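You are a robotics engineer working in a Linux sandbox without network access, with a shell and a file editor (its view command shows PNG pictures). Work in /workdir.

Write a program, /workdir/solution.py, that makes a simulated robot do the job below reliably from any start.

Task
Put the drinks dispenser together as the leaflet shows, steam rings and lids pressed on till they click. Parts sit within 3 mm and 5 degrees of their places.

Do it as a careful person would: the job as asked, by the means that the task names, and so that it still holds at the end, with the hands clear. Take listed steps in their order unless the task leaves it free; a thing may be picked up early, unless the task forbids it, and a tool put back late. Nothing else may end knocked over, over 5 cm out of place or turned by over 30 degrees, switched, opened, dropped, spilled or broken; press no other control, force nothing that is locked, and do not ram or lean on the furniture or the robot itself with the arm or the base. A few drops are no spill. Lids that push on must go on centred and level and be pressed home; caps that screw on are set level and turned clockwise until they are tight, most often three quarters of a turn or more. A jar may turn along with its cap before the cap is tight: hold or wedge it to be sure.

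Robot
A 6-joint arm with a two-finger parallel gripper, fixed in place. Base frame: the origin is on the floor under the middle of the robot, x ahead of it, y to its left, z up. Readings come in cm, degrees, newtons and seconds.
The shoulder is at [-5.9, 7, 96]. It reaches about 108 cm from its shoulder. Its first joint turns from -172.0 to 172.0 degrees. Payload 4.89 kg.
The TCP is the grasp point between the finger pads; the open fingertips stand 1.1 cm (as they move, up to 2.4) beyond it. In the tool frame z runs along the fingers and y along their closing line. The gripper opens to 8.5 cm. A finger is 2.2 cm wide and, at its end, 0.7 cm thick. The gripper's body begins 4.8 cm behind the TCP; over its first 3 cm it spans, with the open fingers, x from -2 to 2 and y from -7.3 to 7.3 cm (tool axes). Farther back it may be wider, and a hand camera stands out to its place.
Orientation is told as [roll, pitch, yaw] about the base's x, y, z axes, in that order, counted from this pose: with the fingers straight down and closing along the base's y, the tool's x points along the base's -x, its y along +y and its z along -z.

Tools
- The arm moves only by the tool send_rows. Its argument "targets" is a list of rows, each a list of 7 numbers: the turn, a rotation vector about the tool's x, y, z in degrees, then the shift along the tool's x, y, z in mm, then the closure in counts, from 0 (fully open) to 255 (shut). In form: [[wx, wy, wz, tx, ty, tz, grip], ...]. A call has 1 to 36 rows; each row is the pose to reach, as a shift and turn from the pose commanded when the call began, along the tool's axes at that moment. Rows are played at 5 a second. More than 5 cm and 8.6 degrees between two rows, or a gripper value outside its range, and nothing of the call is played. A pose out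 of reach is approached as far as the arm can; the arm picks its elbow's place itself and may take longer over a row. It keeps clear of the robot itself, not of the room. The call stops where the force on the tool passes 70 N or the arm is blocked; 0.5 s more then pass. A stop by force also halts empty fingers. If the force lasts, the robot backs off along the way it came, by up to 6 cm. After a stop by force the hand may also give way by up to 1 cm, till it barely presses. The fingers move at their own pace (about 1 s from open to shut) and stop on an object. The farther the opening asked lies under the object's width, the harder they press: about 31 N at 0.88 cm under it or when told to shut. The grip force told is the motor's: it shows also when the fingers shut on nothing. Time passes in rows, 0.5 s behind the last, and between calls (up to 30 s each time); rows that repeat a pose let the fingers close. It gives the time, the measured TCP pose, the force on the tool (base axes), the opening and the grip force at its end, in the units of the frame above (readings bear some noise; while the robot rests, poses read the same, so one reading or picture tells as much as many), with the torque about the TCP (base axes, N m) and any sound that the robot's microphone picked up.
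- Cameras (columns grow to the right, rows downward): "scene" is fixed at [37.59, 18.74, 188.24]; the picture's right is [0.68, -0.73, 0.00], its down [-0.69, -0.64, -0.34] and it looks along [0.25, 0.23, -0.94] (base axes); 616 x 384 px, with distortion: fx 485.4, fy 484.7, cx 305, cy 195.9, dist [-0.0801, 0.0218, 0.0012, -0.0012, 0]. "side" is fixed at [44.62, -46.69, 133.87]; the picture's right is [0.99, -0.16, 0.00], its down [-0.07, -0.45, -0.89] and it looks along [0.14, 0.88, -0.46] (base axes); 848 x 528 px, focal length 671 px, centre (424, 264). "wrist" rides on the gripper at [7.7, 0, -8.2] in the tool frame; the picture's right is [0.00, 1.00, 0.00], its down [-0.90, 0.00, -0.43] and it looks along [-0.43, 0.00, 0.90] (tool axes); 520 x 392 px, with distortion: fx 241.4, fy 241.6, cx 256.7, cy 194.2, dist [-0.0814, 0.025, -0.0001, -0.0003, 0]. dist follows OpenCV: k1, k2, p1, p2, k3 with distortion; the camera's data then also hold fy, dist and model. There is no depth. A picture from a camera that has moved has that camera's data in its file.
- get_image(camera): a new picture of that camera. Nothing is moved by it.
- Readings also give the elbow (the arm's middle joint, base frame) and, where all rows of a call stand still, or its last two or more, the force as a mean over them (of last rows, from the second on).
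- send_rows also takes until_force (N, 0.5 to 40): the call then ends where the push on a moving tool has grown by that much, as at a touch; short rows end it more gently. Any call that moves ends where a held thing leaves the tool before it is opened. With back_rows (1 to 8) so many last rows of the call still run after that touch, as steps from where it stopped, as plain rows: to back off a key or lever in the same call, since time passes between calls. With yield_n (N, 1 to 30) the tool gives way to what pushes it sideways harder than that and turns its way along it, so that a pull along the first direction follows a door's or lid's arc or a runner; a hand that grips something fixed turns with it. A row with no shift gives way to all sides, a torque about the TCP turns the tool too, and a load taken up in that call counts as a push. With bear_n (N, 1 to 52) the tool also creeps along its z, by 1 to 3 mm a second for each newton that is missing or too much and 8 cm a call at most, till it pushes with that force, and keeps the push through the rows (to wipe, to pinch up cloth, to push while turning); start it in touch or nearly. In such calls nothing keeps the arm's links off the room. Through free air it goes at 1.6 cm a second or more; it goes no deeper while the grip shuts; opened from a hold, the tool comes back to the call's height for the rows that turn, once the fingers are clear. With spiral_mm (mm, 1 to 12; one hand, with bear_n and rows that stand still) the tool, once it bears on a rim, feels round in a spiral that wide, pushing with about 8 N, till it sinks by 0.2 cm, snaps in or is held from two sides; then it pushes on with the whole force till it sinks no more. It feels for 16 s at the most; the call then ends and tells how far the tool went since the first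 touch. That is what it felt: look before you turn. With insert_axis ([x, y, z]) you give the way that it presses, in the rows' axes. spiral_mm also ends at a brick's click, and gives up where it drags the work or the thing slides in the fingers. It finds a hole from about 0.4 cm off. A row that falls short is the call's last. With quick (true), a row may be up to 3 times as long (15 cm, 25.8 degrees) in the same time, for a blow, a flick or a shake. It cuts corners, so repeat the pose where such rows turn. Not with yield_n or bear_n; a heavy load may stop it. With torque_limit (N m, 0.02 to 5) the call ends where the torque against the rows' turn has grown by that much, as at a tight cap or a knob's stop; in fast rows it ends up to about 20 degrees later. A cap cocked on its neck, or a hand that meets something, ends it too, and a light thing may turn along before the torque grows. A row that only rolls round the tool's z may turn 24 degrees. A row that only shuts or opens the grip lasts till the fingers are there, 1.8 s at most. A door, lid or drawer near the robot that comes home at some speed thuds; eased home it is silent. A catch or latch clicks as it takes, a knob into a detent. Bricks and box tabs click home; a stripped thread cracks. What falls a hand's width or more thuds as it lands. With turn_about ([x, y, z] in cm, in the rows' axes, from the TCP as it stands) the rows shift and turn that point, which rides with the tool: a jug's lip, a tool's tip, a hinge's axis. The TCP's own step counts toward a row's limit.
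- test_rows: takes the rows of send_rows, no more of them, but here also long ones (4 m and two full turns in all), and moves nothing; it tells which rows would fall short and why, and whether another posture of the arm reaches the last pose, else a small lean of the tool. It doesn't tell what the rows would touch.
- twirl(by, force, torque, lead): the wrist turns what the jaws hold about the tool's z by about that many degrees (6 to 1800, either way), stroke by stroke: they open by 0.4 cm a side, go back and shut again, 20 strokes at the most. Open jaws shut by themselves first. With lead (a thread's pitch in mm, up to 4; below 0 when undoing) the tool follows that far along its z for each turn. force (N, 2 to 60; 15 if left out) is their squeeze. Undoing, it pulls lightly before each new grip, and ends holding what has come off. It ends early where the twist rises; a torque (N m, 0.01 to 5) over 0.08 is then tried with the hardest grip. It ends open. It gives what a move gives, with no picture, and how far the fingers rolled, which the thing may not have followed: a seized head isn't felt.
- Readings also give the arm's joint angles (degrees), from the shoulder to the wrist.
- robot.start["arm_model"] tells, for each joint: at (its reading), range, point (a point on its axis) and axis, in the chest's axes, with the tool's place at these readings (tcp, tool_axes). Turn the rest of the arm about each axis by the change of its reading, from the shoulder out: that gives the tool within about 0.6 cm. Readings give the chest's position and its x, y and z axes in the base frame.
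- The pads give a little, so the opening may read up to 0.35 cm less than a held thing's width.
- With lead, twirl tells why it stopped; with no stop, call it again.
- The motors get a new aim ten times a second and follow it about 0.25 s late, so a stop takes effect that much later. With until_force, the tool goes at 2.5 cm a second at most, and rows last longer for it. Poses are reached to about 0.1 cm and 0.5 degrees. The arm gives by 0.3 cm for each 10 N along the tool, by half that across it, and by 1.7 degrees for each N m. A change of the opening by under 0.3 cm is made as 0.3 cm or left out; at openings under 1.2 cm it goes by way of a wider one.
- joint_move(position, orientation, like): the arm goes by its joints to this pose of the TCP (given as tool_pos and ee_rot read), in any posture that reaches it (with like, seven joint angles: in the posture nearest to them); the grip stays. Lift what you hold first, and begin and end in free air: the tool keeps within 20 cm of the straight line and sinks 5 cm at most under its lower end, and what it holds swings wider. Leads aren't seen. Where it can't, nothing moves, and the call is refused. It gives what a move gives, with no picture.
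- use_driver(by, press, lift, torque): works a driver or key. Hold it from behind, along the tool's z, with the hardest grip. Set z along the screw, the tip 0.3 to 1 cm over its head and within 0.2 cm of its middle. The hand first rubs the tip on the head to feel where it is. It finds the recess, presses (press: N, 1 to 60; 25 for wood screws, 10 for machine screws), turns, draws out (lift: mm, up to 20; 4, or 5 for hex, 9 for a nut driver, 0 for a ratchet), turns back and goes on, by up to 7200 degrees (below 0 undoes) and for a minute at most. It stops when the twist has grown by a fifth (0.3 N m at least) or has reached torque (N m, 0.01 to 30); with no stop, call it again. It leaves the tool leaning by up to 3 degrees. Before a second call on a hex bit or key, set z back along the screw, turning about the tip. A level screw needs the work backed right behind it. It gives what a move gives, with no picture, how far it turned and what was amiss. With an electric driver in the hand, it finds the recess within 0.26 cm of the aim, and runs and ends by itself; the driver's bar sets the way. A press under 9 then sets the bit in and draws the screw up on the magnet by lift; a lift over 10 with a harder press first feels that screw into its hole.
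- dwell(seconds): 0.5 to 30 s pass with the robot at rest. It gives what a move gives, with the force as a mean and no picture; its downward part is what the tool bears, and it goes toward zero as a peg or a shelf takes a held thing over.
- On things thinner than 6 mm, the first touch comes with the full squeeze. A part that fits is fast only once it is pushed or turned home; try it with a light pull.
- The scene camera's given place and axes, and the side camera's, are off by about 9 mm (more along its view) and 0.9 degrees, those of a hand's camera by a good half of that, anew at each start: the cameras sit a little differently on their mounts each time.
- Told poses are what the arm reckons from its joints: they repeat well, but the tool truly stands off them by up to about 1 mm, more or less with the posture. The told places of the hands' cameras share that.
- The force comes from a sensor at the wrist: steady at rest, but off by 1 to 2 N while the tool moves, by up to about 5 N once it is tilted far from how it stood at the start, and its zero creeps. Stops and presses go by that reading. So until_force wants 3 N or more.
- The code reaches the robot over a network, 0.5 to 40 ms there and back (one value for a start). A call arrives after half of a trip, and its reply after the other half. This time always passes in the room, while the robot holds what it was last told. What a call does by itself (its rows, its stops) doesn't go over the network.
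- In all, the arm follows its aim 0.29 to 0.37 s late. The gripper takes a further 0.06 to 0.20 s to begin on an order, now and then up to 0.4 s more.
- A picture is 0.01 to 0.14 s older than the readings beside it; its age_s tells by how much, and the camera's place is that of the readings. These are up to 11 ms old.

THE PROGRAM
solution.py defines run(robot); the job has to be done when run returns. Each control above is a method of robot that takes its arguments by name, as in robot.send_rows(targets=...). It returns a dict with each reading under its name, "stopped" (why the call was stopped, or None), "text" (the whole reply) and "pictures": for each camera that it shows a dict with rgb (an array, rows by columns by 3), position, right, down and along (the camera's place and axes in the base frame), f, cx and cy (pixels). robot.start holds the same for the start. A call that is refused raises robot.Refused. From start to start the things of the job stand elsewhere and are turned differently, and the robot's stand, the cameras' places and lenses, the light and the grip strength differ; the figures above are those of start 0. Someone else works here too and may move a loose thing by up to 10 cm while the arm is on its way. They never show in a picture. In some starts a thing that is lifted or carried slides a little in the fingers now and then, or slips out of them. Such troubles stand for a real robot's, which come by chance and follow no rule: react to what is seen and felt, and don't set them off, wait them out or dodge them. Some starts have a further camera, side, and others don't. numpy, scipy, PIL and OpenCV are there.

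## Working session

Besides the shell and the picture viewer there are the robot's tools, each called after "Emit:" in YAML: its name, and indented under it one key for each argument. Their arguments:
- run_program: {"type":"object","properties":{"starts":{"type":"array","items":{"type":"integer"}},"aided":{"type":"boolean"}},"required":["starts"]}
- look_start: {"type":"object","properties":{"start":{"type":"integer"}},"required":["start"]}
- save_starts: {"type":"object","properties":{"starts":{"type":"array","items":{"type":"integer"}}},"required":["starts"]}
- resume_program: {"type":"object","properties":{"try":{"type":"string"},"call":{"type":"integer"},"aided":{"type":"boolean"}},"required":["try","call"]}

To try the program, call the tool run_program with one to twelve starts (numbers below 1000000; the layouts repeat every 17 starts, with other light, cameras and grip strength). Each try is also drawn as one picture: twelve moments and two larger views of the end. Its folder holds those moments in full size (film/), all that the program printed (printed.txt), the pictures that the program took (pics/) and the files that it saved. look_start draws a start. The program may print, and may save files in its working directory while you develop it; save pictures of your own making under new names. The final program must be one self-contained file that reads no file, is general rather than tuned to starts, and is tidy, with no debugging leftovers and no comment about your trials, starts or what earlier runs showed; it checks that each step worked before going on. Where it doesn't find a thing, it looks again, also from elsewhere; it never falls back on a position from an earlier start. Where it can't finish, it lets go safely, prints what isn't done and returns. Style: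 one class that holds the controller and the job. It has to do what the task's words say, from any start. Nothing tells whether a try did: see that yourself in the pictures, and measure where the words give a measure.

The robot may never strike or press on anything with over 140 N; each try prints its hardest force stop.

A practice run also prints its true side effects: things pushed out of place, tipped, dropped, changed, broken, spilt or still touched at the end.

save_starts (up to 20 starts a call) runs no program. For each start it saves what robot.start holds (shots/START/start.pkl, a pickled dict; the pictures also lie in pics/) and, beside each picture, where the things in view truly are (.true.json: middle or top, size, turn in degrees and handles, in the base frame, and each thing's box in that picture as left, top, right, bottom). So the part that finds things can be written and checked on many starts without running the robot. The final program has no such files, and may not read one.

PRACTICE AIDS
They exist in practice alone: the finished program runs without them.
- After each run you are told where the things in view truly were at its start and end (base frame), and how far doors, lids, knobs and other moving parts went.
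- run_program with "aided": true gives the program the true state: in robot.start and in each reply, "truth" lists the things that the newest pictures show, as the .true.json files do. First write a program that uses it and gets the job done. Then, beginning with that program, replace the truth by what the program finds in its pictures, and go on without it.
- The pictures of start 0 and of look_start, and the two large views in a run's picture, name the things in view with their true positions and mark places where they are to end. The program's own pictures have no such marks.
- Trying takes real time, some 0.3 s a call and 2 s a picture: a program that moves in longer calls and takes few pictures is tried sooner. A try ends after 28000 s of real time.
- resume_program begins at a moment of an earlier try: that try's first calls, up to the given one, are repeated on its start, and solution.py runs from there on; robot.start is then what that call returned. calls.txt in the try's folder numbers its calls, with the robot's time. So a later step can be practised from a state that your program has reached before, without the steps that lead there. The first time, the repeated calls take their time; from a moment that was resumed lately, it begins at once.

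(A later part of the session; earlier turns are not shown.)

```bash
cd /workdir && cat src/a_geometry.py src/b_shapes.py
```

```text
"""Assembles the drinks dispenser in the leaflet's order.

Lengths are in cm, poses are 4 x 4 matrices in the robot's base frame. Every thing has a small solid model.
The models are fitted to the edges in the wrist camera's pictures, and they also serve to choose grips and paths
that touch nothing.
"""
from collections import namedtuple
from contextlib import suppress
from functools import partial
from itertools import islice, permutations, product
from types import SimpleNamespace

import cv2
import numpy as np
from scipy import ndimage
from scipy.spatial import ConvexHull
from scipy.spatial.transform import Rotation

X, Y, Z = np.eye(3)


# ---------------------------------------------------------------- poses

def norm(v):
    return np.linalg.norm(v, axis=-1)


def unit(v):
    return v / np.maximum(norm(v), 1e-9)[..., None]


def frame(rotation=np.eye(3), place=(0, 0, 0)):
    rotation, place = np.asarray(rotation, float), np.asarray(place, float)
    pose = np.zeros(np.broadcast_shapes(rotation.shape[:-2], place.shape[:-1]) + (4, 4))
    pose[..., :3, :3], pose[..., :3, 3], pose[..., 3, 3] = rotation, place, 1
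    return pose


def shift(*place):
    return frame(place=place[0] if len(place) == 1 else place)


def turn(axis, degrees):
    return frame(Rotation.from_rotvec(np.multiply.outer(np.radians(degrees), axis)).as_matrix())


def twist(step):
    """The pose for a shift (first three) and a rotation vector (last three)."""
    return frame(Rotation.from_rotvec(step[3:]).as_matrix(), step[:3])


def untwist(pose):
    return np.concatenate([pose[..., :3, 3], Rotation.from_matrix(pose[..., :3, :3]).as_rotvec()], -1)


def inverse(pose):
    back = np.swapaxes(pose[..., :3, :3], -1, -2)
    return frame(back, -(back @ pose[..., :3, 3:])[..., 0])


def moved(pose, points):
    return points @ np.swapaxes(pose[..., :3, :3], -1, -2) + pose[..., None, :3, 3]


def angle_between(a, b):
    return np.degrees(np.arccos(np.clip((a * b).sum(-1), -1, 1)))


def heading(pose):
    return np.degrees(np.arctan2(pose[1, 0], pose[0, 0]))


def stood(pose, level):
    """The pose, set upright at this height."""
    return shift(*pose[:2, 3], level) @ turn(Z, heading(pose))


def bearing(degrees):
    a = np.radians(degrees)
    return np.stack([np.cos(a), np.sin(a), 0 * a], -1)


def blend(start, end, shares):
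    """Poses on the straight way from start to end."""
    swing = Rotation.from_matrix(end[:3, :3] @ start[:3, :3].T).as_rotvec()
    shares = np.asarray(shares, float)[:, None]
    return frame(Rotation.from_rotvec(shares * swing).as_matrix() @ start[:3, :3],
                 start[:3, 3] + shares * (end[:3, 3] - start[:3, 3]))


def gaps(path):
    """Shift and turn (degrees) between the poses of a path."""
    steps = untwist(inverse(path[:-1]) @ path[1:])
    return norm(steps[:, :3]), np.degrees(norm(steps[:, 3:]))


def line(*poses, step=0.5):
    path = [poses[0][None]]
    for start, end in zip(poses, poses[1:]):
        far, swing = gaps(np.array([start, end]))
        count = int(max(far[0] / step, swing[0] / (4 * step))) + 1
        path.append(blend(start, end, np.arange(1, count + 1) / count))
    return np.concatenate(path)


# ---------------------------------------------------------------- the arm and the hand

UPPER_ARM, FOREARM, SIDE_STEP, WRIST_LINK, HAND_LENGTH = 42.5, 39.2, 13.4, 10.0, 24.2
FULL_STRETCH = 81.4
FULL_OPENING = 8.5
FINGERS_DOWN = np.diag([-1.0, 1.0, -1.0])
CAMERA_MOUNT = frame(np.array([[0, 1, 0], [-0.9031, 0, -0.4294], [-0.4294, 0, 0.9031]]).T, (7.7, 0, -8.2))


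def posture(poses, shoulder):
    """For tool poses: base turn, reach and height of the wrist, slope of the wrist link, wrist bend, tool roll."""
    along = poses[..., :3, 2]
    wrist = poses[..., :3, 3] - HAND_LENGTH * along - shoulder
    base = np.arctan2(wrist[..., 1], wrist[..., 0]) - np.arcsin(SIDE_STEP / np.maximum(norm(wrist[..., :2]), 14))
    out, across = bearing(np.degrees(base)), bearing(np.degrees(base) + 90)
    link = unit(np.cross(along, across))
    inner = wrist - WRIST_LINK * link
    return np.stack([base, (inner * out).sum(-1), inner[..., 2], np.arctan2(link[..., 2], (link * out).sum(-1)),
                     np.radians(angle_between(along, across)),
                     np.arctan2((poses[..., :3, 1] * link).sum(-1), -(poses[..., :3, 0] * link).sum(-1))], -1)


def arm_frames(q, shoulder):
    """For postures: the tool pose and the points elbow, forearm's end, wrist, hand's root."""
    base, reach, height, slope, bend, roll = (q[..., i, None] for i in range(6))
    out, across = bearing(np.degrees(q[..., 0])), bearing(np.degrees(q[..., 0]) + 90)
    link = np.cos(slope) * out + np.sin(slope) * Z
    along = np.cos(bend) * across + np.sin(bend) * np.cross(across, link)
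    tool_x = np.sin(roll) * np.cross(link, along) - np.cos(roll) * link
    inner = shoulder + reach * out + height * Z
    root = inner + SIDE_STEP * across + WRIST_LINK * link
    span = np.hypot(reach, height)
    lean = np.arctan2(height, reach) + np.arccos(np.clip(
        (UPPER_ARM ** 2 + span ** 2 - FOREARM ** 2) / (2 * UPPER_ARM * span), -1, 1))
    elbow = shoulder + UPPER_ARM * (np.cos(lean) * out + np.sin(lean) * Z)
    pose = frame(np.stack([tool_x, np.cross(along, tool_x), along], -1), root + HAND_LENGTH * along)
    return pose, elbow, inner, inner + SIDE_STEP * across, root


def stretch(q):
    return np.hypot(q[..., 1], q[..., 2])


def reachable(q):
    return ((stretch(q) < FULL_STRETCH) & (q[..., 1] > 17) & (abs(q[..., 0]) < np.radians(165))
            & (abs(q[..., 3]) < np.radians(80)) & (abs(q[..., 4] - np.pi / 2) < np.radians(72))
            & (abs(q[..., 5]) < np.radians(170)))


def fingertip(opening):
    """How far the fingertips stand beyond the TCP."""
    return np.sqrt(5.714 ** 2 - (opening / 2 - 0.49) ** 2) - 3.203


def hand_balls(opening):
    """Balls (x, y, z, radius) that fill the hand at this opening, in the tool frame. The pads come first."""
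    half, tip = opening / 2, fingertip(opening)
    inner, outer = np.array([half + 0.75, tip - 4.45]), np.array([half + 2.55, tip - 5.1])
    knuckle = np.array([np.interp(opening, (0, 5), (5.7, 6.25)), np.interp(opening, (0, 5.25, 8.5), (-6.5, -7.7, -8.95))])
    finger = [(x, half + 0.35, tip - back, 0.35) for x in (-0.75, 0, 0.75) for back in np.arange(0.35, 3.75, 0.6)]
    finger += [(x, half + y, tip, 0) for x in (-1.1, 0, 1.1) for y in (0, 0.7)]
    finger += [(x, half + 0.82, tip - back, 0.5) for x in (-0.55, 0.55) for back in (1.1, 1.9, 2.7, 3.5)]
    for start, end, count, wide, radius in ((inner, outer, 3, 0.7, 0.7), (inner, (1.3, -7.75), 4, 1.15, 0.7),
                                            (outer, knuckle, 5, 0.55, 0.75), (knuckle, (3, -10), 3, 0.5, 0.9)):
        finger += [(x, y, z, radius) for y, z in np.linspace(start, end, count) for x in (-wide, wide)]
    rest = [(0, y, -6.45, 1.55) for y in (-1.3, 0, 1.3)] + [(0, y, -8.4, 2) for y in (-2.5, 0, 2.5)]
    rest += [(0, 0, z, 4) for z in (-12.8, -15, -18)] + [(0, 0, -21, 4.6), (8.15, 0, -10, 2), (5.8, 0, -11.2, 1.2)]
    rest += [(-4.4, y, z, 1.6) for y in (-0.7, 0.7) for z in (-9.7, -11.4)]
    return np.concatenate([np.stack([finger, np.multiply(finger, (1, -1, 1, 1))], 1).reshape(-1, 4), rest])


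# ---------------------------------------------------------------- solid models

def block(x, y, z):
    """A box from three ranges; a single number stands for plus and minus that much."""
    return np.array([(-a, a) if np.isscalar(a) else sorted(a) for a in (x, y, z)], float).T


def corners(box):
    return np.array(list(product(*box.T)))


def lattice(low, high, step):
    axes = [(a + b) / 2 + step * (np.arange(n) - (n - 1) / 2)
            for a, b in zip(low, high) for n in [int((b - a) / step + 1e-6) + 1]]
    return np.stack(np.meshgrid(*axes, indexing="ij"), -1).reshape(-1, len(axes))


def box_distance(boxes, points):
    beyond = abs(points[..., None, :] - boxes.mean(-2)) - np.ptp(boxes, axis=-2) / 2
    return norm(np.maximum(beyond, 0)) + np.minimum(beyond.max(-1), 0)


def distance(shape, points):
    """Signed distance of points (n x 3, in the shape's frame) from its surface."""
    found = box_distance(shape.boxes, points).min(1, initial=np.inf)
    if len(shape.profile):
        start, side = shape.profile, np.roll(shape.profile, -1, 0) - shape.profile
        flat = np.stack([norm(points[:, :2]), points[:, 2]], -1)[:, None] - start
        share = np.clip((flat * side).sum(-1) / (side * side).sum(-1), 0, 1)
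        level = flat[..., 1] / np.where(side[:, 1] == 0, 1e-12, side[:, 1])
        crossed = ((flat[..., 1] < 0) != (flat[..., 1] < side[:, 1])) & (flat[..., 0] < level * side[:, 0])
        found = np.minimum(found, norm(flat - share[..., None] * side).min(1) * (1 - 2 * (crossed.sum(1) % 2)))
    return found


def pierces(boxes, eye, rays):
    """Which boxes each ray meets between the eye and its end."""
    near, far = 0, 1
    for axis in range(3):
        a, b = (boxes[:, :, axis].T - eye[axis])[:, None] / (rays[:, axis, None] + 1e-12)
        near, far = np.maximum(near, np.minimum(a, b)), np.minimum(far, np.maximum(a, b))
    return near < far


def blocks(shape, eye, rays):
    """Whether the shape lies on each ray, between the eye and the ray's end."""
    met = pierces(shape.bounds[None], eye, rays)[:, 0]
    if not met.any():
        return met
    rays = rays[met]
    hit = pierces(shape.boxes, eye, rays).any(1)
    if len(shape.profile):
        (r0, z0), (dr, dz) = shape.profile.T, (np.roll(shape.profile, -1, 0) - shape.profile).T
        dz = np.where(dz == 0, 1e-3, dz)
        radius, growth = dz * r0 + dr * (eye[2] - z0), dr * rays[:, 2:]
        a = dz ** 2 * (rays[:, :2] ** 2).sum(1)[:, None] - growth ** 2
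        b = dz ** 2 * (rays[:, :2] @ eye[:2])[:, None] - radius * growth
        square = b * b - a * (dz ** 2 * (eye[:2] @ eye[:2]) - radius ** 2)
        for sign in (-1, 1):
            at = (sign * np.sqrt(np.maximum(square, 0)) - b) / np.where(a == 0, 1e-12, a)
            share = (eye[2] + at * rays[:, 2:] - z0) / dz
            hit |= ((square > 0) & (at > 0) & (at < 1) & (share >= 0) & (share <= 1)).any(1)
    met[met] = hit
    return met


def along_line(start, end, step):
    count = int(norm(end - start) / step) + 1
    points = start + (np.arange(count) + 0.5)[:, None] / count * (end - start)
    return np.stack([points, np.tile(unit(end - start), (count, 1))], 1)


def along_circle(centre, radius, step):
    angles = np.linspace(0, 360, 4 * int(1.5 * radius / step + 2), endpoint=False)
    return np.stack([centre + radius * bearing(angles), bearing(angles + 90)], 1)


def along_box(box, step):
    ends = corners(box)
    return np.concatenate([along_line(a, b, step) for a in ends for b in ends
                           if (b > a).sum() == 1 and (b >= a).all()])


def some(points, count):
    return points[np.random.default_rng(0).permutation(len(points))[:count]]


def solid(name, boxes=(), profile=(), marks=(), step=0.35, rests=(), leans=(), alike=()):
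    """A model from boxes and a (radius, height) profile round the z axis.

    Marks are further edges on its faces. Rests and leans are the turns from upright (axis, degrees) in which it
    may lie on the flat or be propped up. Alike are the moves after which it looks nearly the same.
    It holds its edges (points with their directions), points on its skin and the corners of its convex pieces.
    """
    shape = SimpleNamespace(name=name, boxes=np.reshape(boxes, (-1, 2, 3)), profile=np.reshape(profile, (-1, 2)),
                            step=step, rests=[np.eye(4)] + [turn(*tip) for tip in rests], alike=[np.eye(4), *alike])
    shape.tips = shape.rests + [turn(*tip) for tip in leans]
    shape.round = len(shape.profile) > 0 and shape.profile[:, 0].max() > 1
    edges = [along_circle(z * Z, r, step) for r, z in shape.profile if r > 0]
    for box in shape.boxes:
        points, ways = along_box(box, step).swapaxes(0, 1)
        across, up = np.roll(ways, 1, 1), np.roll(ways, 2, 1)
        filled = sum(distance(shape, points + 0.03 * (a * across + b * up)) < 0 for a in (-1, 1) for b in (-1, 1))
        edges.append(np.stack([points, ways], 1)[filled % 2 == 1])
    shape.rim = np.concatenate([np.concatenate(edges)[:, 0]] + [corners(box) for box in shape.boxes])
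    shape.edges = np.concatenate(edges + list(marks))
    shape.bounds = np.array([shape.rim.min(0), shape.rim.max(0)])
    shape.middle, shape.radius = shape.bounds.mean(0), norm(shape.rim - shape.bounds.mean(0)).max()
    skin = [along_circle(z * Z, r, 2 * step)[:, 0] for ends in zip(shape.profile, np.roll(shape.profile, -1, 0))
            for r, z in along_line(*ends, 2 * step)[:, 0] if r > 0]
    for (low, high), axis in product(shape.boxes, np.eye(3, dtype=bool)):
        inner = lattice(low, np.maximum(low, high - step), 2 * step) + np.minimum(step, high - low) / 2
        skin += [np.unique(np.where(axis, side, inner), axis=0) for side in (low, high)]
    skin = np.concatenate(skin)
    shape.skin = skin[distance(shape, skin) > -0.01]
    ring = bearing(np.arange(0, 360, 30))
    shape.pieces = [corners(box) for box in shape.boxes] + [
        np.concatenate([r0 * ring + z0 * Z, r1 * ring + z1 * Z])
        for (r0, z0), (r1, z1) in zip(shape.profile, shape.profile[1:]) if z1 > z0]
    return shape


PITCH = 7.8
HOLE_Y, SEAT_Y, BAY_Y = -4.5, 3.9, -5.03
FLOOR_Z, SHELF_Z, TOP_Z, RAIL_Z = 1.2, 11.7, 15.0, 15.75
LANES = (-PITCH, 0.0, PITCH)
SIDES = (-1, 1)
LEANS = [(X, a) for a in (25, 50, 130, 155)]
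LONG_LEANS = [(X, 25), (X, -25), (Y, 12), (Y, 30), (Y, 55), (Y, -12), (Y, -30), (Y, -55)]

BODY = solid(
    "body", step=0.7,
    boxes=[block(11.92, (-0.7, 8.25), (0, TOP_Z)), block(12, (-8.2, -0.7), (0, FLOOR_Z)),
           block(12, (-7.9, -0.7), (10.5, SHELF_Z)), block(10.15, (-2.1, -0.7), (FLOOR_Z, 2.1))]
    + [block((10.15 * s, 10.95 * s), (-8.2, -0.7), (FLOOR_Z, 2.1)) for s in SIDES]
    + [block((x + 2.78 * s, x + 3.18 * s), (SEAT_Y - 3, SEAT_Y + 3), (TOP_Z, RAIL_Z)) for x in LANES for s in SIDES]
    + [block((x - 2.2, x + 2.2), (SEAT_Y + 3.68 * s, SEAT_Y + 4.08 * s), (TOP_Z, RAIL_Z)) for x in LANES for s in SIDES],
    marks=[along_circle(np.array([x, HOLE_Y, SHELF_Z]), 0.95, 0.25) for x in LANES]
    + [along_box(block((x - 1.8, x + 1.8), (SEAT_Y - 1.4, SEAT_Y + 1.4), (15.02, 15.02)), 0.7) for x in LANES])
PAN = solid(
    "drip pan", step=0.5, leans=LONG_LEANS,
    boxes=[block(9.96, 2.77, (0, 0.3)), block(1.73, (-7.16, -2.77), (0.22, 1.22))]
    + [block(9.96, (2.54 * s, 2.77 * s), (0, 1.4)) for s in SIDES]
    + [block((9.74 * s, 9.96 * s), 2.77, (0, 1.4)) for s in SIDES])
GRID = solid(
    "drip grid", step=0.5, leans=LONG_LEANS[1:5], alike=[shift(0, y, 0) for y in (-2, -1, 1, 2)],
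    boxes=[block(10, (y - 0.27, y + 0.27), (0.54, 1.08)) for y in np.arange(-2.5, 3)]
    + [block((x - 0.28, x + 0.28), 2.35, (0, 0.54)) for x in (-9.28, 0, 9.28)])
NOZZLE = solid(
    "nozzle", step=0.25, rests=[(X, 76), (X, 180)], leans=LEANS + [(X, 100)],
    profile=[(0.39, 0), (0.84, 0.12), (0.85, 2.2), (1.39, 2.26), (1.39, 3.13), (0.39, 3.2)])
FUNNEL = solid(
    "funnel", rests=[(X, 71.6), (X, 180)], leans=LEANS + [(X, 100)],
    profile=[(1.5, 0), (1.8, 0), (1.8, 1.3), (2.6, 2.4), (2.6, 3.4), (2.3, 3.4), (2.3, 2.4), (1.5, 1.3), (0.5, 1.3),
             (0.5, 1.0), (1.5, 1.0)])
RING = solid(
    "steam ring", rests=[(X, 90), (X, 180)], leans=LEANS, alike=[shift(0, 0, 1.97) @ turn(X, 180)],
    profile=[(1.92, 0), (2.22, 0), (2.22, 0.6), (2.6, 0.64), (2.6, 1.33), (1.31, 1.38), (1.31, 0.6), (1.92, 0.6)])
CANISTER = solid(
    "canister", step=0.45, rests=[(Y, 90), (Y, -90), (X, -90), (X, 180)], leans=[(X, 125), (X, 15)],
    boxes=[block(2.66, 3.56, (0, 0.3)), block(0.88, (-9.16, -3.56), (1.72, 2.65))]
    + [block(2.66, (3.35 * s, 3.56 * s), (0, 6.6)) for s in SIDES]
    + [block((2.45 * s, 2.66 * s), 3.56, (0, 6.6)) for s in SIDES],
    profile=[(0, 0.3), (0.24, 0.3), (0.24, 1.72), (0, 1.72)])
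STIRRER = solid(
    "stirrer", step=0.3, rests=[(X, 90), (X, 103)], leans=LEANS + [(X, 70)], alike=turn(Z, (30, 60)),
    boxes=[block((0.6 * s, 1.9 * s), 0.14, (0.4, 2.35)) for s in SIDES]
    + [block(0.14, (0.6 * s, 1.9 * s), (0.4, 2.35)) for s in SIDES],
    profile=[(0.35, 0), (1.9, 0), (1.9, 0.4), (0.7, 0.4), (0.7, 5.57), (0, 5.7), (0, 1.6), (0.35, 1.6)])
LID = solid(
    "lid", rests=[(X, 180), (Y, 152), (Y, -152)], leans=[(X, 20), (Y, 20), (X, 80), (Y, 80)],
    boxes=[block(2.28, 3.2, (0, 0.63)), block(2.66, 3.57, (0.63, 1.38)), block(0.45, 1.75, (1.38, 2.57))])
HOLDER = solid("holder", profile=[(0.96, 0), (1.65, 0), (1.65, 1.15), (0.96, 1.15)])
HOLDER_PLACES = ((-11, 6.8, 1), (-5.8, 6.8, 1), (8, 6.8, 1))
BOARD = solid("board", step=1.0, boxes=[block(14, 16.5, (0, 1))])
LEAFLET = solid("leaflet", step=1.5, boxes=[block(21, (0, 30), (0, 0.1))])
LEAFLET.tips = [turn(X, 60)]
```

```bash
cd /workdir && cat src/c_vision.py
```

```text
# ---------------------------------------------------------------- pictures

COLOURS = ("table", "board", "grey", "white", "paper", "blue", "red", "orange", "brown", "green")
FLAVOURS = ("orange", "brown", "green")
WOOD = np.array([1, 0.84, 0.47])


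def hues(light):
    hue, saturation, value = cv2.split(cv2.cvtColor(light.astype(np.float32), cv2.COLOR_RGB2HSV))
    return (hue + 40) % 360 - 40, saturation, value, saturation * value


def white_balance(views):
    """Gains that bring the table's wood to a fixed colour."""
    light = np.concatenate([view.light[view.clear][::7] for view in views])[None]
    hue, saturation, value, _ = hues(light)
    wood = (hue > 34) & (hue < 75) & (saturation > 0.35) & (value > 0.08)
    unclipped = light[wood & (value < 0.95)]
    return WOOD / np.median(unclipped / unclipped[:, :1], 0) / np.median(value[wood])


def excess_blur(views):
    """How much wider than one pixel the strongest edges are."""
    ratios = []
    for view in views:
        grey = view.light.mean(2)
        fine, coarse = (norm(np.dstack(np.gradient(image))) for image in (grey, cv2.GaussianBlur(grey, (0, 0), 1.5)))
        strong = view.clear & (coarse > np.quantile(coarse[view.clear], 0.99))
        ratios.append((fine[strong] / coarse[strong]).mean())
    return np.sqrt(np.clip(1.5 ** 2 / max(np.median(ratios) ** 2 - 1, 0.1) - 1, 0.02, 2))


def sharpen(view, blur):
    blurred = view.light
    for _ in range(5):
        view.light = view.light + cv2.GaussianBlur(blurred - cv2.GaussianBlur(view.light, (0, 0), blur), (0, 0), 0.6 * blur)


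def classify(view, gains):
    """Marks each pixel with one bit for each colour that it may have."""
    hue, saturation, value, chroma = hues(cv2.GaussianBlur(view.light, (0, 0), 0.5) * gains)

    def tinted(low, high, least):
        return (hue > low) & (hue <= high) & (saturation > least)

    grey, vivid = saturation < 0.36, (chroma > 0.44) | ((saturation > 0.955) & (chroma > 0.08))
    masks = (tinted(37, 65, 0.3), tinted(24, 37, 0.3) & ~vivid | tinted(28, 37, 0.3), grey, grey & (value > 0.1),
             (saturation < 0.25) & (value > 0.3), tinted(200, 245, 0.42), tinted(-15, 7, 0.7) & (chroma > 0.03),
             tinted(7, 26, 0.4) & vivid, tinted(4, 21, 0.2) & ~vivid, tinted(85, 175, 0.25))
    view.colours = sum(mask.astype(np.uint16) << bit for bit, mask in enumerate(masks))


def has_colour(view, pixels, *names):
    return pick(view.colours, pixels) & sum(1 << COLOURS.index(name) for name in names) > 0


def project(view, points):
    """Pixels of points in the base frame; those outside the lens's field go far off the picture."""
    local = (points - view.pose[:3, 3]) @ view.pose[:3, :3]
    depth = np.maximum(local[..., 2], 1e-3)
    x, y = local[..., 0] / depth, local[..., 1] / depth
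    square = x * x + y * y
    k1, k2, p1, p2 = view.distortion[:4]
    gain = 1 + square * (k1 + square * k2)
    bent = np.stack([x * gain + 2 * p1 * x * y + p2 * (square + 2 * x * x),
                     y * gain + 2 * p2 * x * y + p1 * (square + 2 * y * y)], -1)
    return np.where((square < 2.6)[..., None], bent * view.focal + view.centre, -1000)


def make_view(picture, opening, correction):
    """A wrist picture with its lens, its corrected pose and the mask of what the hand leaves clear."""
    axes = Rotation.from_matrix(np.transpose([picture[k] for k in ("right", "down", "along")])).as_matrix()
    rgb = np.asarray(picture["rgb"], np.float32)
    view = SimpleNamespace(light=cv2.GaussianBlur((rgb / 255) ** 2.2, (0, 0), 0.5),
                           focal=np.array([picture["f"], picture.get("fy", picture["f"])]),
                           centre=np.array([picture["cx"], picture["cy"]]), distortion=picture.get("dist", [0] * 4),
                           told=frame(axes, picture["position"]), pose=CAMERA_MOUNT @ correction)
    clear = np.zeros(rgb.shape[:2], np.uint8)
    clear[4:-4, 4:-4] = 1
    balls = hand_balls(opening)
    depths = (balls[:, :3] - view.pose[:3, 3]) @ view.pose[:3, 2]
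    for pixel, size in zip(project(view, balls[:, :3]), view.focal[0] * (balls[:, 3] + 0.15) / np.maximum(depths, 1)):
        cv2.circle(clear, tuple(pixel.astype(int).tolist()), int(size), 0, -1)
    view.clear, view.pose = clear > 0, view.told @ correction
    return view


def pick(image, pixels):
    column, row = np.moveaxis(np.clip(np.rint(pixels), 0, np.array(image.shape[1::-1]) - 1).astype(int), -1, 0)
    return image[row, column]


def hidden(view, points, things, slack=0.1):
    """Which points are covered by the things."""
    eye = view.pose[:3, 3]
    rays = points - eye
    rays = rays * (1 - slack / norm(rays))[:, None]
    covered = np.zeros(len(points), bool)
    for thing in things:
        axes = thing.pose[:3, :3]
        covered |= blocks(thing.shape, (eye - thing.pose[:3, 3]) @ axes, rays @ axes)
    return covered


def outline(shape, eye):
    """The shape's edges and the limbs of its round faces as seen from the eye, in its own frame."""
    found = [shape.edges]
    for (r0, z0), (r1, z1) in zip(shape.profile, shape.profile[1:]):
        if z1 > z0:
            cosine = (r0 + (r1 - r0) / (z1 - z0) * (eye[2] - z0)) / max(norm(eye[:2]), 1e-6)
            for side in SIDES if abs(cosine) < 1 else ():
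                out = bearing(np.degrees(np.arctan2(eye[1], eye[0]) + side * np.arccos(cosine)))
                found.append(along_line(r0 * out + z0 * Z, r1 * out + z1 * Z, 0.7 * shape.step))
    return np.concatenate(found)


def match_edges(view, thing, others, reach):
    """Looks for the thing's visible edges within reach (pixels) of where its pose puts them.

    Gives the edges' points, their normals in the picture, the offsets to the steps found and their strengths.
    """
    edges = outline(thing.shape, moved(inverse(thing.pose), view.pose[None, :3, 3])[0])
    points, ways = moved(thing.pose, edges[:, 0]), edges[:, 1] @ thing.pose[:3, :3].T
    pixels = project(view, points)
    seen = pick(view.clear, pixels) & (abs((ways * unit(points - view.pose[:3, 3])).sum(1)) < 0.97)
    seen[seen] = ~hidden(view, points[seen], [thing] + others)
    points, ways, pixels = points[seen], ways[seen], pixels[seen]
    if not len(points):
        return points, pixels, np.zeros(0), np.zeros(0)
    tangents = unit(project(view, points + 0.02 * ways) - pixels)
    normals = tangents[:, ::-1] * (1, -1)
    offsets = np.arange(-reach - 1, reach + 1.1, 0.5)
    strips = (pixels[:, None] + normals[:, None] * offsets[:, None]).astype(np.float32)
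    light = sum(cv2.remap(view.light, strips + np.float32(s * tangents[:, None]), None, cv2.INTER_CUBIC)
                for s in (-1, 0, 1)) / 3
    steps = norm(light[:, 2:] - light[:, :-2])
    before, here, after = steps[:, :-2], steps[:, 1:-1], steps[:, 2:]
    contrast = here / (norm(light[:, 2:-2]) + 0.01) ** 0.7 * (here >= before) * (here > after)
    offsets = offsets[2:-2]
    best = np.arange(len(points)), (np.sqrt(contrast) * np.exp(-(offsets / reach) ** 2)).argmax(1)
    fine = 0.25 * (before[best] - after[best]) / np.minimum(before[best] - 2 * here[best] + after[best], -1e-9)
    return points, normals, (offsets[best[1]] + fine) * (contrast[best] > 0), np.clip(contrast[best] / 0.12 - 0.2, 0, 1)


def edge_equations(view, thing, others, reach, pivot):
    """Linear equations for a small move of the thing (about the pivot, base axes) and of the camera (its own axes).

    Each row is six terms for the thing, six for the camera, the offset in pixels and the edge's weight.
    """
    points, normals, offsets, weights = match_edges(view, thing, others, reach)
    local = (points - view.pose[:3, 3]) @ view.pose[:3, :3]
    slope = view.focal[0] / local[:, 2:] * np.column_stack([normals, -(normals * local[:, :2]).sum(1) / local[:, 2]])
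    pull = slope @ view.pose[:3, :3].T
    return np.column_stack([pull, np.cross(points - pivot, pull), -slope, -np.cross(local, slope), offsets, weights])


def solve(terms, offsets, weights, reach, stiffness, drift):
    """The robust least-squares step, with a spring that pulls back the drift so far."""
    step = np.zeros(terms.shape[1])
    for _ in range(5):
        trust = 0.3 * weights / (1 + ((terms @ step - offsets) / (0.3 * reach)) ** 2) / reach
        step = np.linalg.solve(terms.T @ (terms * trust[:, None]) + stiffness, terms.T @ (trust * offsets) - stiffness @ drift)
    return step


def middle(thing):
    return thing.pose[:3, :3] @ thing.shape.middle + thing.pose[:3, 3]


def put(thing, pose):
    return SimpleNamespace(**{**vars(thing), "pose": pose})


def without(things, *left_out):
    return [thing for thing in things if not any(thing is other for other in left_out)]


def nudged(thing, step, pivot):
    return put(thing, shift(pivot) @ twist(step) @ shift(-pivot) @ thing.pose)


def springs(spread, axes=np.eye(3)):
    """The stiffness for these spreads (cm, then degrees) along and about the axes."""
    both = np.kron(np.eye(2), axes)
    return both @ np.diag(np.concatenate([spread[:3], np.radians(spread[3:])]) ** -2.0) @ both.T


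def in_front(view, thing, others):
    """Those of the others that may cover the thing in this view."""
    rays = np.array([middle(t) for t in [thing] + others]) - view.pose[:3, 3]
    sizes = np.degrees(np.arcsin(np.minimum(np.array([t.shape.radius + 0.5 for t in [thing] + others]) / norm(rays), 1)))
    return [t for t, near in zip(others, angle_between(rays[1:], rays[0]) < sizes[0] + sizes[1:]) if near]


def fit_together(things, views, others, stiffness, reaches):
    """The things, moved as one until their edges lie on those in the pictures."""
    covers, drift = [in_front(view, things[0], others) for view in views], np.zeros(6)
    for reach in reaches:
        pivot = middle(things[0])
        rows = np.concatenate([edge_equations(view, thing, cover + without(things, thing), reach, pivot)
                               for view, cover in zip(views, covers) for thing in things])
        step = solve(rows[:, :6], rows[:, 12], rows[:, 13], reach, stiffness, drift)
        things, drift = [nudged(thing, step, pivot) for thing in things], drift + step
    return things


def fit(thing, views, others, stiffness, reaches=(5, 3, 2, 1.5, 1.5)):
    return fit_together([thing], views, others, stiffness, reaches)[0]


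def calibrate(body, views, correction):
    """Fits the body and the camera's place on the hand together. Gives both, and corrects the views."""
    stiffness = np.diag(np.concatenate([np.diag(springs((5, 5, 5, 0.02, 0.02, 20))), np.diag(springs((1, 1, 1, 1, 1, 1)))]))
    for reach in (14, 14, 10, 10, 7, 7, 5, 4, 3, 2, 1.5, 1.5):
        rows = np.concatenate([edge_equations(view, body, [], reach, middle(body)) for view in views])
        step = solve(rows[:, :12], rows[:, 12], rows[:, 13], reach, stiffness, np.concatenate([np.zeros(6), untwist(correction)]))
        body, correction = nudged(body, step[:6], middle(body)), correction @ twist(step[6:])
        for view in views:
            view.pose = view.told @ correction
    return body, correction


def sightings(view, points, colour, things):
    """Which points are in sight and show the colour, and which are in sight."""
    pixels = project(view, points)
    seen = pick(view.clear, pixels)
    seen[seen] = ~hidden(view, points[seen], things)
    return seen & has_colour(view, pixels, *colour.split()), seen


def judge(thing, views, others, reach=1.5, by_colour=True):
    """Notes how well the pictures bear the thing out: its match (0 to 1) and the weight of its evidence."""
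    good = edges = coloured = spots = 0
    skin = moved(thing.pose, thing.shape.skin)
    for view in views:
        cover = in_front(view, thing, others)
        _, _, offsets, weights = match_edges(view, thing, cover, reach)
        good, edges = good + (weights * np.exp(-(offsets / (0.6 * reach)) ** 2)).sum(), edges + len(weights)
        yes, seen = sightings(view, skin, thing.colour, [thing] + cover)
        coloured, spots = coloured + yes.sum(), spots + seen.sum()
    thing.match = good / (edges + 10) * (min(1, 0.35 + coloured / (spots + 3)) if by_colour else 1)
    thing.evidence = (thing.match - 0.25) * edges ** 0.5
    return thing


def better(expected, other, margin=0.08):
    """The thing as expected, unless the other matches clearly better."""
    return other if other.match > expected.match + margin else expected


# ---------------------------------------------------------------- finding things

SURE, CONFIRMED, LIKELY, FAINT = 0.52, 0.42, 0.3, 0.22


def inset(table, points):
    """How far points lie inside the table's edge."""
    return -(points[..., :2] @ table.sides[:, :2].T + table.sides[:, 2]).max(-1)


def support(table, points):
    """The height of the table or board under each point."""
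    level = np.full(points.shape[:-1], table.level)
    for board in table.boards:
        level += (abs(moved(inverse(board.pose), points)[..., :2]) < BOARD.bounds[1, :2]).all(-1)
    return level


def testimony(view, points, colour, things, table):
    """The weights for and against the colour at each point. Grey says little in front of what is grey itself."""
    yes, seen = sightings(view, points, colour, things)
    against, weights = seen & ~yes, yes.astype(float)
    if table and colour in ("grey", "white"):
        eye = view.pose[:3, 3]
        ground = eye + (points[yes] - eye) * ((eye[2] - table.level) / np.maximum(eye[2] - points[yes, 2:], 1))
        weights[yes] = np.where((inset(table, ground) < 0.5) | hidden(view, ground, things), 0.1, 1)
    return weights, against


def votes(views, points, colour, things, table=None):
    """For each point, the share of the views with a sight of it that show the colour there."""
    yes, no = np.sum([testimony(view, points.reshape(-1, 3), colour, things, table) for view in views], 0)
    return (yes / (yes + no + 0.5)).reshape(points.shape[:-1])


def sheet_of(low, high, height, step):
    """A level lattice with two index axes."""
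    points = lattice((*low, height), (*high, height), step)
    return points.reshape(len(np.unique(points[:, 0])), -1, 3)


def find_body(views, low, high):
    """The body, found by the row of coloured patches on its dark top."""
    grid = np.stack([sheet_of(low[:2], high[:2], z, 1.2) for z in np.arange(low[2], high[2], 1.5)])
    green = ndimage.gaussian_filter(votes(views, grid, "green", []), 0.7)
    peaks = (green == ndimage.maximum_filter(green, 3)) & (green > 0.1)
    patches = np.array([(x, SEAT_Y, TOP_Z) for x in LANES])
    dark = np.concatenate([lattice((-11.7, y, z), (11.7, y, z), 3.9) for y, z in
                           ((7.2, TOP_Z), (0.5, TOP_Z), (-3, SHELF_Z), (-7, SHELF_Z))])
    found = []
    for place in grid[peaks][np.argsort(-green[peaks])[:12]]:
        poses = np.concatenate([shift(place) @ turn(Z, np.arange(0, 360, 3)) @ shift(-patch) for patch in patches])
        merit = (votes(views, moved(poses, patches), " ".join(FLAVOURS), []).mean(1)
                 * votes(views, moved(poses, dark), "grey", []).mean(1) ** 3)
        found.append((merit.max(), poses[merit.argmax()]))
    bodies = []
    for _, pose in sorted(found, key=lambda f: -f[0])[:3]:
        for body in (pose, pose @ shift(patches[1]) @ turn(Z, 180) @ shift(-patches[1])):
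            body = SimpleNamespace(shape=BODY, colour="grey", pose=body)
            body = fit(body, views, [], springs((3, 3, 3, 0.02, 0.02, 10)), (12, 9, 7, 5, 4, 3))
            bodies.append(judge(body, views, [], 4))
    return max(bodies, key=lambda body: body.match, default=None)


def find_table(views, body):
    """The convex polygon round all the wood that lies at the level of the body's foot."""
    grid = sheet_of(body.pose[:2, 3] - 90, body.pose[:2, 3] + 90, body.pose[2, 3], 0.8)
    wood = ndimage.binary_opening(votes(views, grid, "table board", [body]) > 0.7)
    labels, _ = ndimage.label(ndimage.binary_dilation(wood, iterations=3))
    points = grid[wood & (np.bincount(labels[wood], minlength=labels.max() + 1) > 400)[labels]][:, :2]
    return SimpleNamespace(level=body.pose[2, 3], sides=ConvexHull(points).equations, low=points.min(0), high=points.max(0),
                           boards=[])


def find_boards(views, things, table):
    """The two rectangles of darker wood on the table."""
    grid, around = sheet_of(table.low, table.high, table.level + 1, 0.5), sheet_of((-23, -23), (23, 23), 0, 0.5)
    darker = np.float32(votes(views, grid, "board", things) - votes(views, grid, "table", things))
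    turns, boards = turn(Z, np.arange(0, 180, 2)), []
    masks = [(abs(moved(inverse(turned), around)[..., :2]) < BOARD.bounds[1, :2]).all(-1) for turned in turns]
    sums = np.array([cv2.filter2D(darker, -1, np.float32(mask / mask.sum()), borderType=cv2.BORDER_CONSTANT) for mask in masks])
    while len(boards) < 2 and sums.max() > 0.25:
        yaw, *cell = np.unravel_index(sums.argmax(), sums.shape)
        place = grid[tuple(cell)]
        board = SimpleNamespace(shape=BOARD, colour="board", pose=shift(place - Z) @ turns[yaw])
        boards.append(fit(board, views, things, springs((0.3, 0.3, 0.005, 0.03, 0.03, 1)), (4, 3, 2, 1.5)))
        sums[:, norm(grid - place) < 27] = 0
    return boards


def best_views(views, place, things, count):
    """The nearest views with a free sight of the place."""
    around = place + lattice((-2, -2, 0), (2, 2, 0), 1)
    worth = [sightings(view, around, "grey", things)[1].mean() / norm(view.pose[:3, 3] - place) for view in views]
    return [views[i] for i in np.argsort(worth)[::-1][:count] if worth[i] > 0]


def blobs(shape, colour, views, things, table, grid):
    """Places on the grid where a thing of this colour and size may be, the likeliest first."""
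    inside = (inset(table, grid) > 0) & (norm(grid[..., :2]) < 112 + shape.radius / 2)
    share = np.zeros(inside.shape)
    for thing in things:
        if thing.shape is LEAFLET:
            inside[inside] = distance(LEAFLET, moved(inverse(thing.pose), grid[inside])) > 2.5
    share[inside] = votes(views, grid[inside], colour, things, table)
    size = np.ptp(shape.bounds, axis=0)[:2].min() / norm(grid[0, 1] - grid[0, 0])
    share = ndimage.gaussian_filter(share, 0.22 * size)
    peaks = (share == ndimage.maximum_filter(share, int(0.7 * size))) & (share > 0.15)
    return grid[peaks][np.argsort(-share[peaks])]


def coverage(shape, poses, moves, screens):
    """For each pose and move, how much of the colour the shape's outline covers on the screens, less the rest."""
    merit = np.zeros((len(poses), len(moves)))
    centre = poses[0, :3, :3] @ shape.middle + poses[0, :3, 3]
    for screen in screens:
        def cast(points):
            local = (points - screen.eye) @ screen.axes.T
            return local[..., :2] / local[..., 2:] * screen.scale

        half = int(1.2 * shape.radius / screen.step) + 2
        pieces = [np.int32(8 * (cast(moved(poses, piece)) - cast(centre) + half)) for piece in shape.pieces]
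        for i in range(len(poses)):
            mask = np.zeros((2 * half + 1,) * 2, np.float32)
            for piece in pieces:
                cv2.fillConvexPoly(mask, cv2.convexHull(piece[i]), 1, shift=3)
            sums = cv2.matchTemplate(screen.weights, mask, cv2.TM_CCORR)
            merit[i] += pick(sums, cast(centre + moves) + len(sums) // 2)
    return merit


def stances(shape, colour, views, things, table, place, level):
    """The poses near the place whose outlines cover the colour best: upright first, then the likeliest others."""
    step, play = 0.7 * shape.step, 0.5 * shape.radius + 0.8
    half = int((1.2 * shape.radius + 1.6 * play) / step) + 4
    screens = []
    for view in views:
        eye, ahead = view.pose[:3, 3], unit(place - view.pose[:3, 3])
        right = unit(np.cross(view.pose[:3, 1], ahead))
        axes = np.array([right, np.cross(ahead, right), ahead])
        rays = place - eye + step * lattice((-half, -half), (half, half), 1)[:, ::-1] @ axes[:2]
        yes, no = testimony(view, eye + rays * (eye[2] - place[2]) / np.maximum(-rays[:, 2:], 1), colour, things, table)
        screens.append(SimpleNamespace(eye=eye, axes=axes, step=step, scale=norm(place - eye) / step,
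                                       weights=np.float32(yes - 0.8 * no).reshape(2 * half + 1, -1)))

    def best(tip):
        centre = np.array([*place[:2], level - moved(tip, shape.rim - shape.middle)[:, 2].min()])
        for yaws, span, gap in ((np.arange(0, 360, 15), play, 1.5 * step), (np.arange(-10, 11, 2), 4 * step, step)):
            turned = turn(Z, yaws) @ tip
            moves = lattice((-span, -span, 0), (span, span, 0), gap)
            merit = coverage(shape, shift(centre) @ turned @ shift(-shape.middle), moves, screens)
            yaw, move = np.unravel_index(merit.argmax(), merit.shape)
            tip, centre = turned[yaw], centre + moves[move]
        return merit.max(), shift(centre) @ tip @ shift(-shape.middle)

    yield best(shape.tips[0])
    yield from sorted(map(best, shape.tips[1:]), key=lambda found: -found[0])[:3]


def tilt(thing):
    return angle_between(thing.pose[:3, 2], Z)


def aligned(pose, axis, towards):
    """The pose, turned about its origin by the least that brings an axis (base frame) to a new direction."""
    return frame(turn(unit(np.cross(axis, towards)), angle_between(axis, towards))[:3, :3] @ pose[:3, :3], pose[:3, 3])


def lowest(thing):
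    return moved(thing.pose, thing.shape.rim)[:, 2].min()


def weigh(thing, views, others, table):
    """Judges the thing, and doubts it where it would hang in the air or reach into something."""
    thing, height = judge(thing, views, others), lowest(thing) - table.level
    depth = overlap(thing, others, 0.7)
    if height > 1.7 and depth == 0:
        thing.match *= 0.6
    if height > 1.7 and depth == 0 or depth > 0.9 or max(-height, overlap(thing, table.boards)) > 0.3:
        thing.evidence = min(thing.evidence, 0.6 * thing.evidence)
    return thing


def settle(thing, views, others, table):
    """Prefers the thing at rest on the table or a board, where the pictures allow that."""
    shape, up = thing.shape, thing.pose[2, :3]
    rests = np.array(shape.rests)[:, 2, :3]
    if shape.round:
        rests = np.column_stack([norm(rests[:, :2])[:, None] * unit(up[:2]), rests[:, 2]])
    rest = rests[np.argmax(rests @ up)]
    thing = weigh(thing, views, others, table)
    thing.flat = False
    flat = put(thing, aligned(thing.pose @ shift(shape.middle), thing.pose[:3, :3] @ rest, Z) @ shift(-shape.middle))
    drop = support(table, middle(flat)[None])[0] - lowest(flat)
    if angle_between(rest, up) > 14 or abs(drop) > 0.7:
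        return thing
    flat = fit(put(flat, shift(drop * Z) @ flat.pose), views, others, springs((1, 1, 0.005, 0.03, 0.03, 10)), (3, 2, 1.5, 1.5))
    flat = weigh(flat, views, others, table)
    flat.flat = True
    flat.evidence *= 1.5 if shape is PAN else 1.3 if rest[2] > 0.99 else 1.15
    return max(flat, thing, key=lambda t: t.evidence)


def shake(thing, views, others, table):
    """Tries poses round the best one so far, for a long part that may lie across other things."""
    for step in np.random.default_rng(0).normal(size=(40, 6)) * (0.4, 0.7, 0.9, 0.2, 0.12, 0.05):
        if thing.match > SURE + 0.08:
            break
        start = put(thing, thing.pose @ twist(step))
        seen = fit(start, views, others, springs((1, 1, 1, 10, 10, 10)), (9, 6, 4, 3, 2, 1.5, 1.5))
        thing = max(thing, settle(seen, views, others, table), key=lambda t: t.evidence)
    return thing


def overlap(thing, others, margin=0.0):
    """How deep the thing, grown by the margin, reaches into the others."""
    skin = moved(thing.pose, thing.shape.skin)
    return max([0] + [margin + 1.5 * (t.shape is LEAFLET) - distance(t.shape, moved(inverse(t.pose), skin)).min() for t in others
                      if norm(middle(t) - middle(thing)) < t.shape.radius + thing.shape.radius + margin])


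def recognise(shape, colour, views, things, table, place, level):
    """The thing that best explains the pictures near the place."""
    views = best_views(views, place, things, 6 if shape.radius < 12 else 12)
    best = SimpleNamespace(shape=shape, colour=colour, pose=shift(place - shape.middle), match=0, evidence=-99, flat=False,
                           step=None, clicked=False)
    near = [t for t in things if any(in_front(view, best, [t]) for view in views)]
    reaches = [20, 16, 12] * (shape is LEAFLET) + [max(1, 1.6 * shape.step) * r for r in (4, 3)] + [3, 2, 2, 1.5]
    for merit, pose in stances(shape, colour, views, near, table, place, level) if views else ():
        for change in shape.alike if merit > 0 else ():
            thing = fit(put(best, pose @ change), views, near, springs((1, 1, 0.6, 8, 8, 20)), reaches)
            best = max(best, settle(thing, views, near, table), key=lambda t: t.evidence)
        if best.match > SURE + 0.08:
            break
    return best


def search(shape, colour, views, things, table, low, high, count, level=None):
    """Up to so many such things between two corners, the best first: on the table and its boards, or at a level."""
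    grid, height = sheet_of(low, high, 0, 1.5 * shape.step), moved(shape.tips[0], shape.middle[None])[0, 2]
    grid[..., 2] = height + (support(table, grid) if level is None else level)
    found = []
    for place in blobs(shape, colour, views, things, table, grid)[:count + 10]:
        sure = [t for t in found if t.match > SURE]
        if len(sure) >= count:
            break
        if all(norm(middle(t) - place) > 0.7 * shape.radius for t in sure):
            found.append(recognise(shape, colour, views, things + sure, table, place, place[2] - height))
    kept = []
    for thing in sorted(found, key=lambda t: -t.evidence):
        apart = all(norm(middle(t) - middle(thing)) > 0.9 * shape.radius for t in kept)
        if thing.match > FAINT and apart and overlap(thing, things) < 0.5:
            kept.append(thing)
    return kept[:count]


def find_holders(views, boards, things):
    """The three holders for the nozzles, on whichever end of a board shows them."""
    rows = [[SimpleNamespace(shape=HOLDER, colour="table board", pose=board.pose @ turn(Z, yaw) @ shift(place))
             for place in HOLDER_PLACES] for board in boards for yaw in (0, 180)]
    for row in rows:
        for i, holder in enumerate(row):
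            near = best_views(views, middle(holder), things, 5) or views[:1]
            row[i] = judge(fit(holder, near, things, springs((0.3, 0.3, 0.02, 0.1, 0.1, 1)), (3, 2, 1.5)), near, things)
    best = max(rows, key=lambda row: sum(holder.match for holder in row), default=[])
    return best if sum(holder.match for holder in best) > 1.1 else []
```

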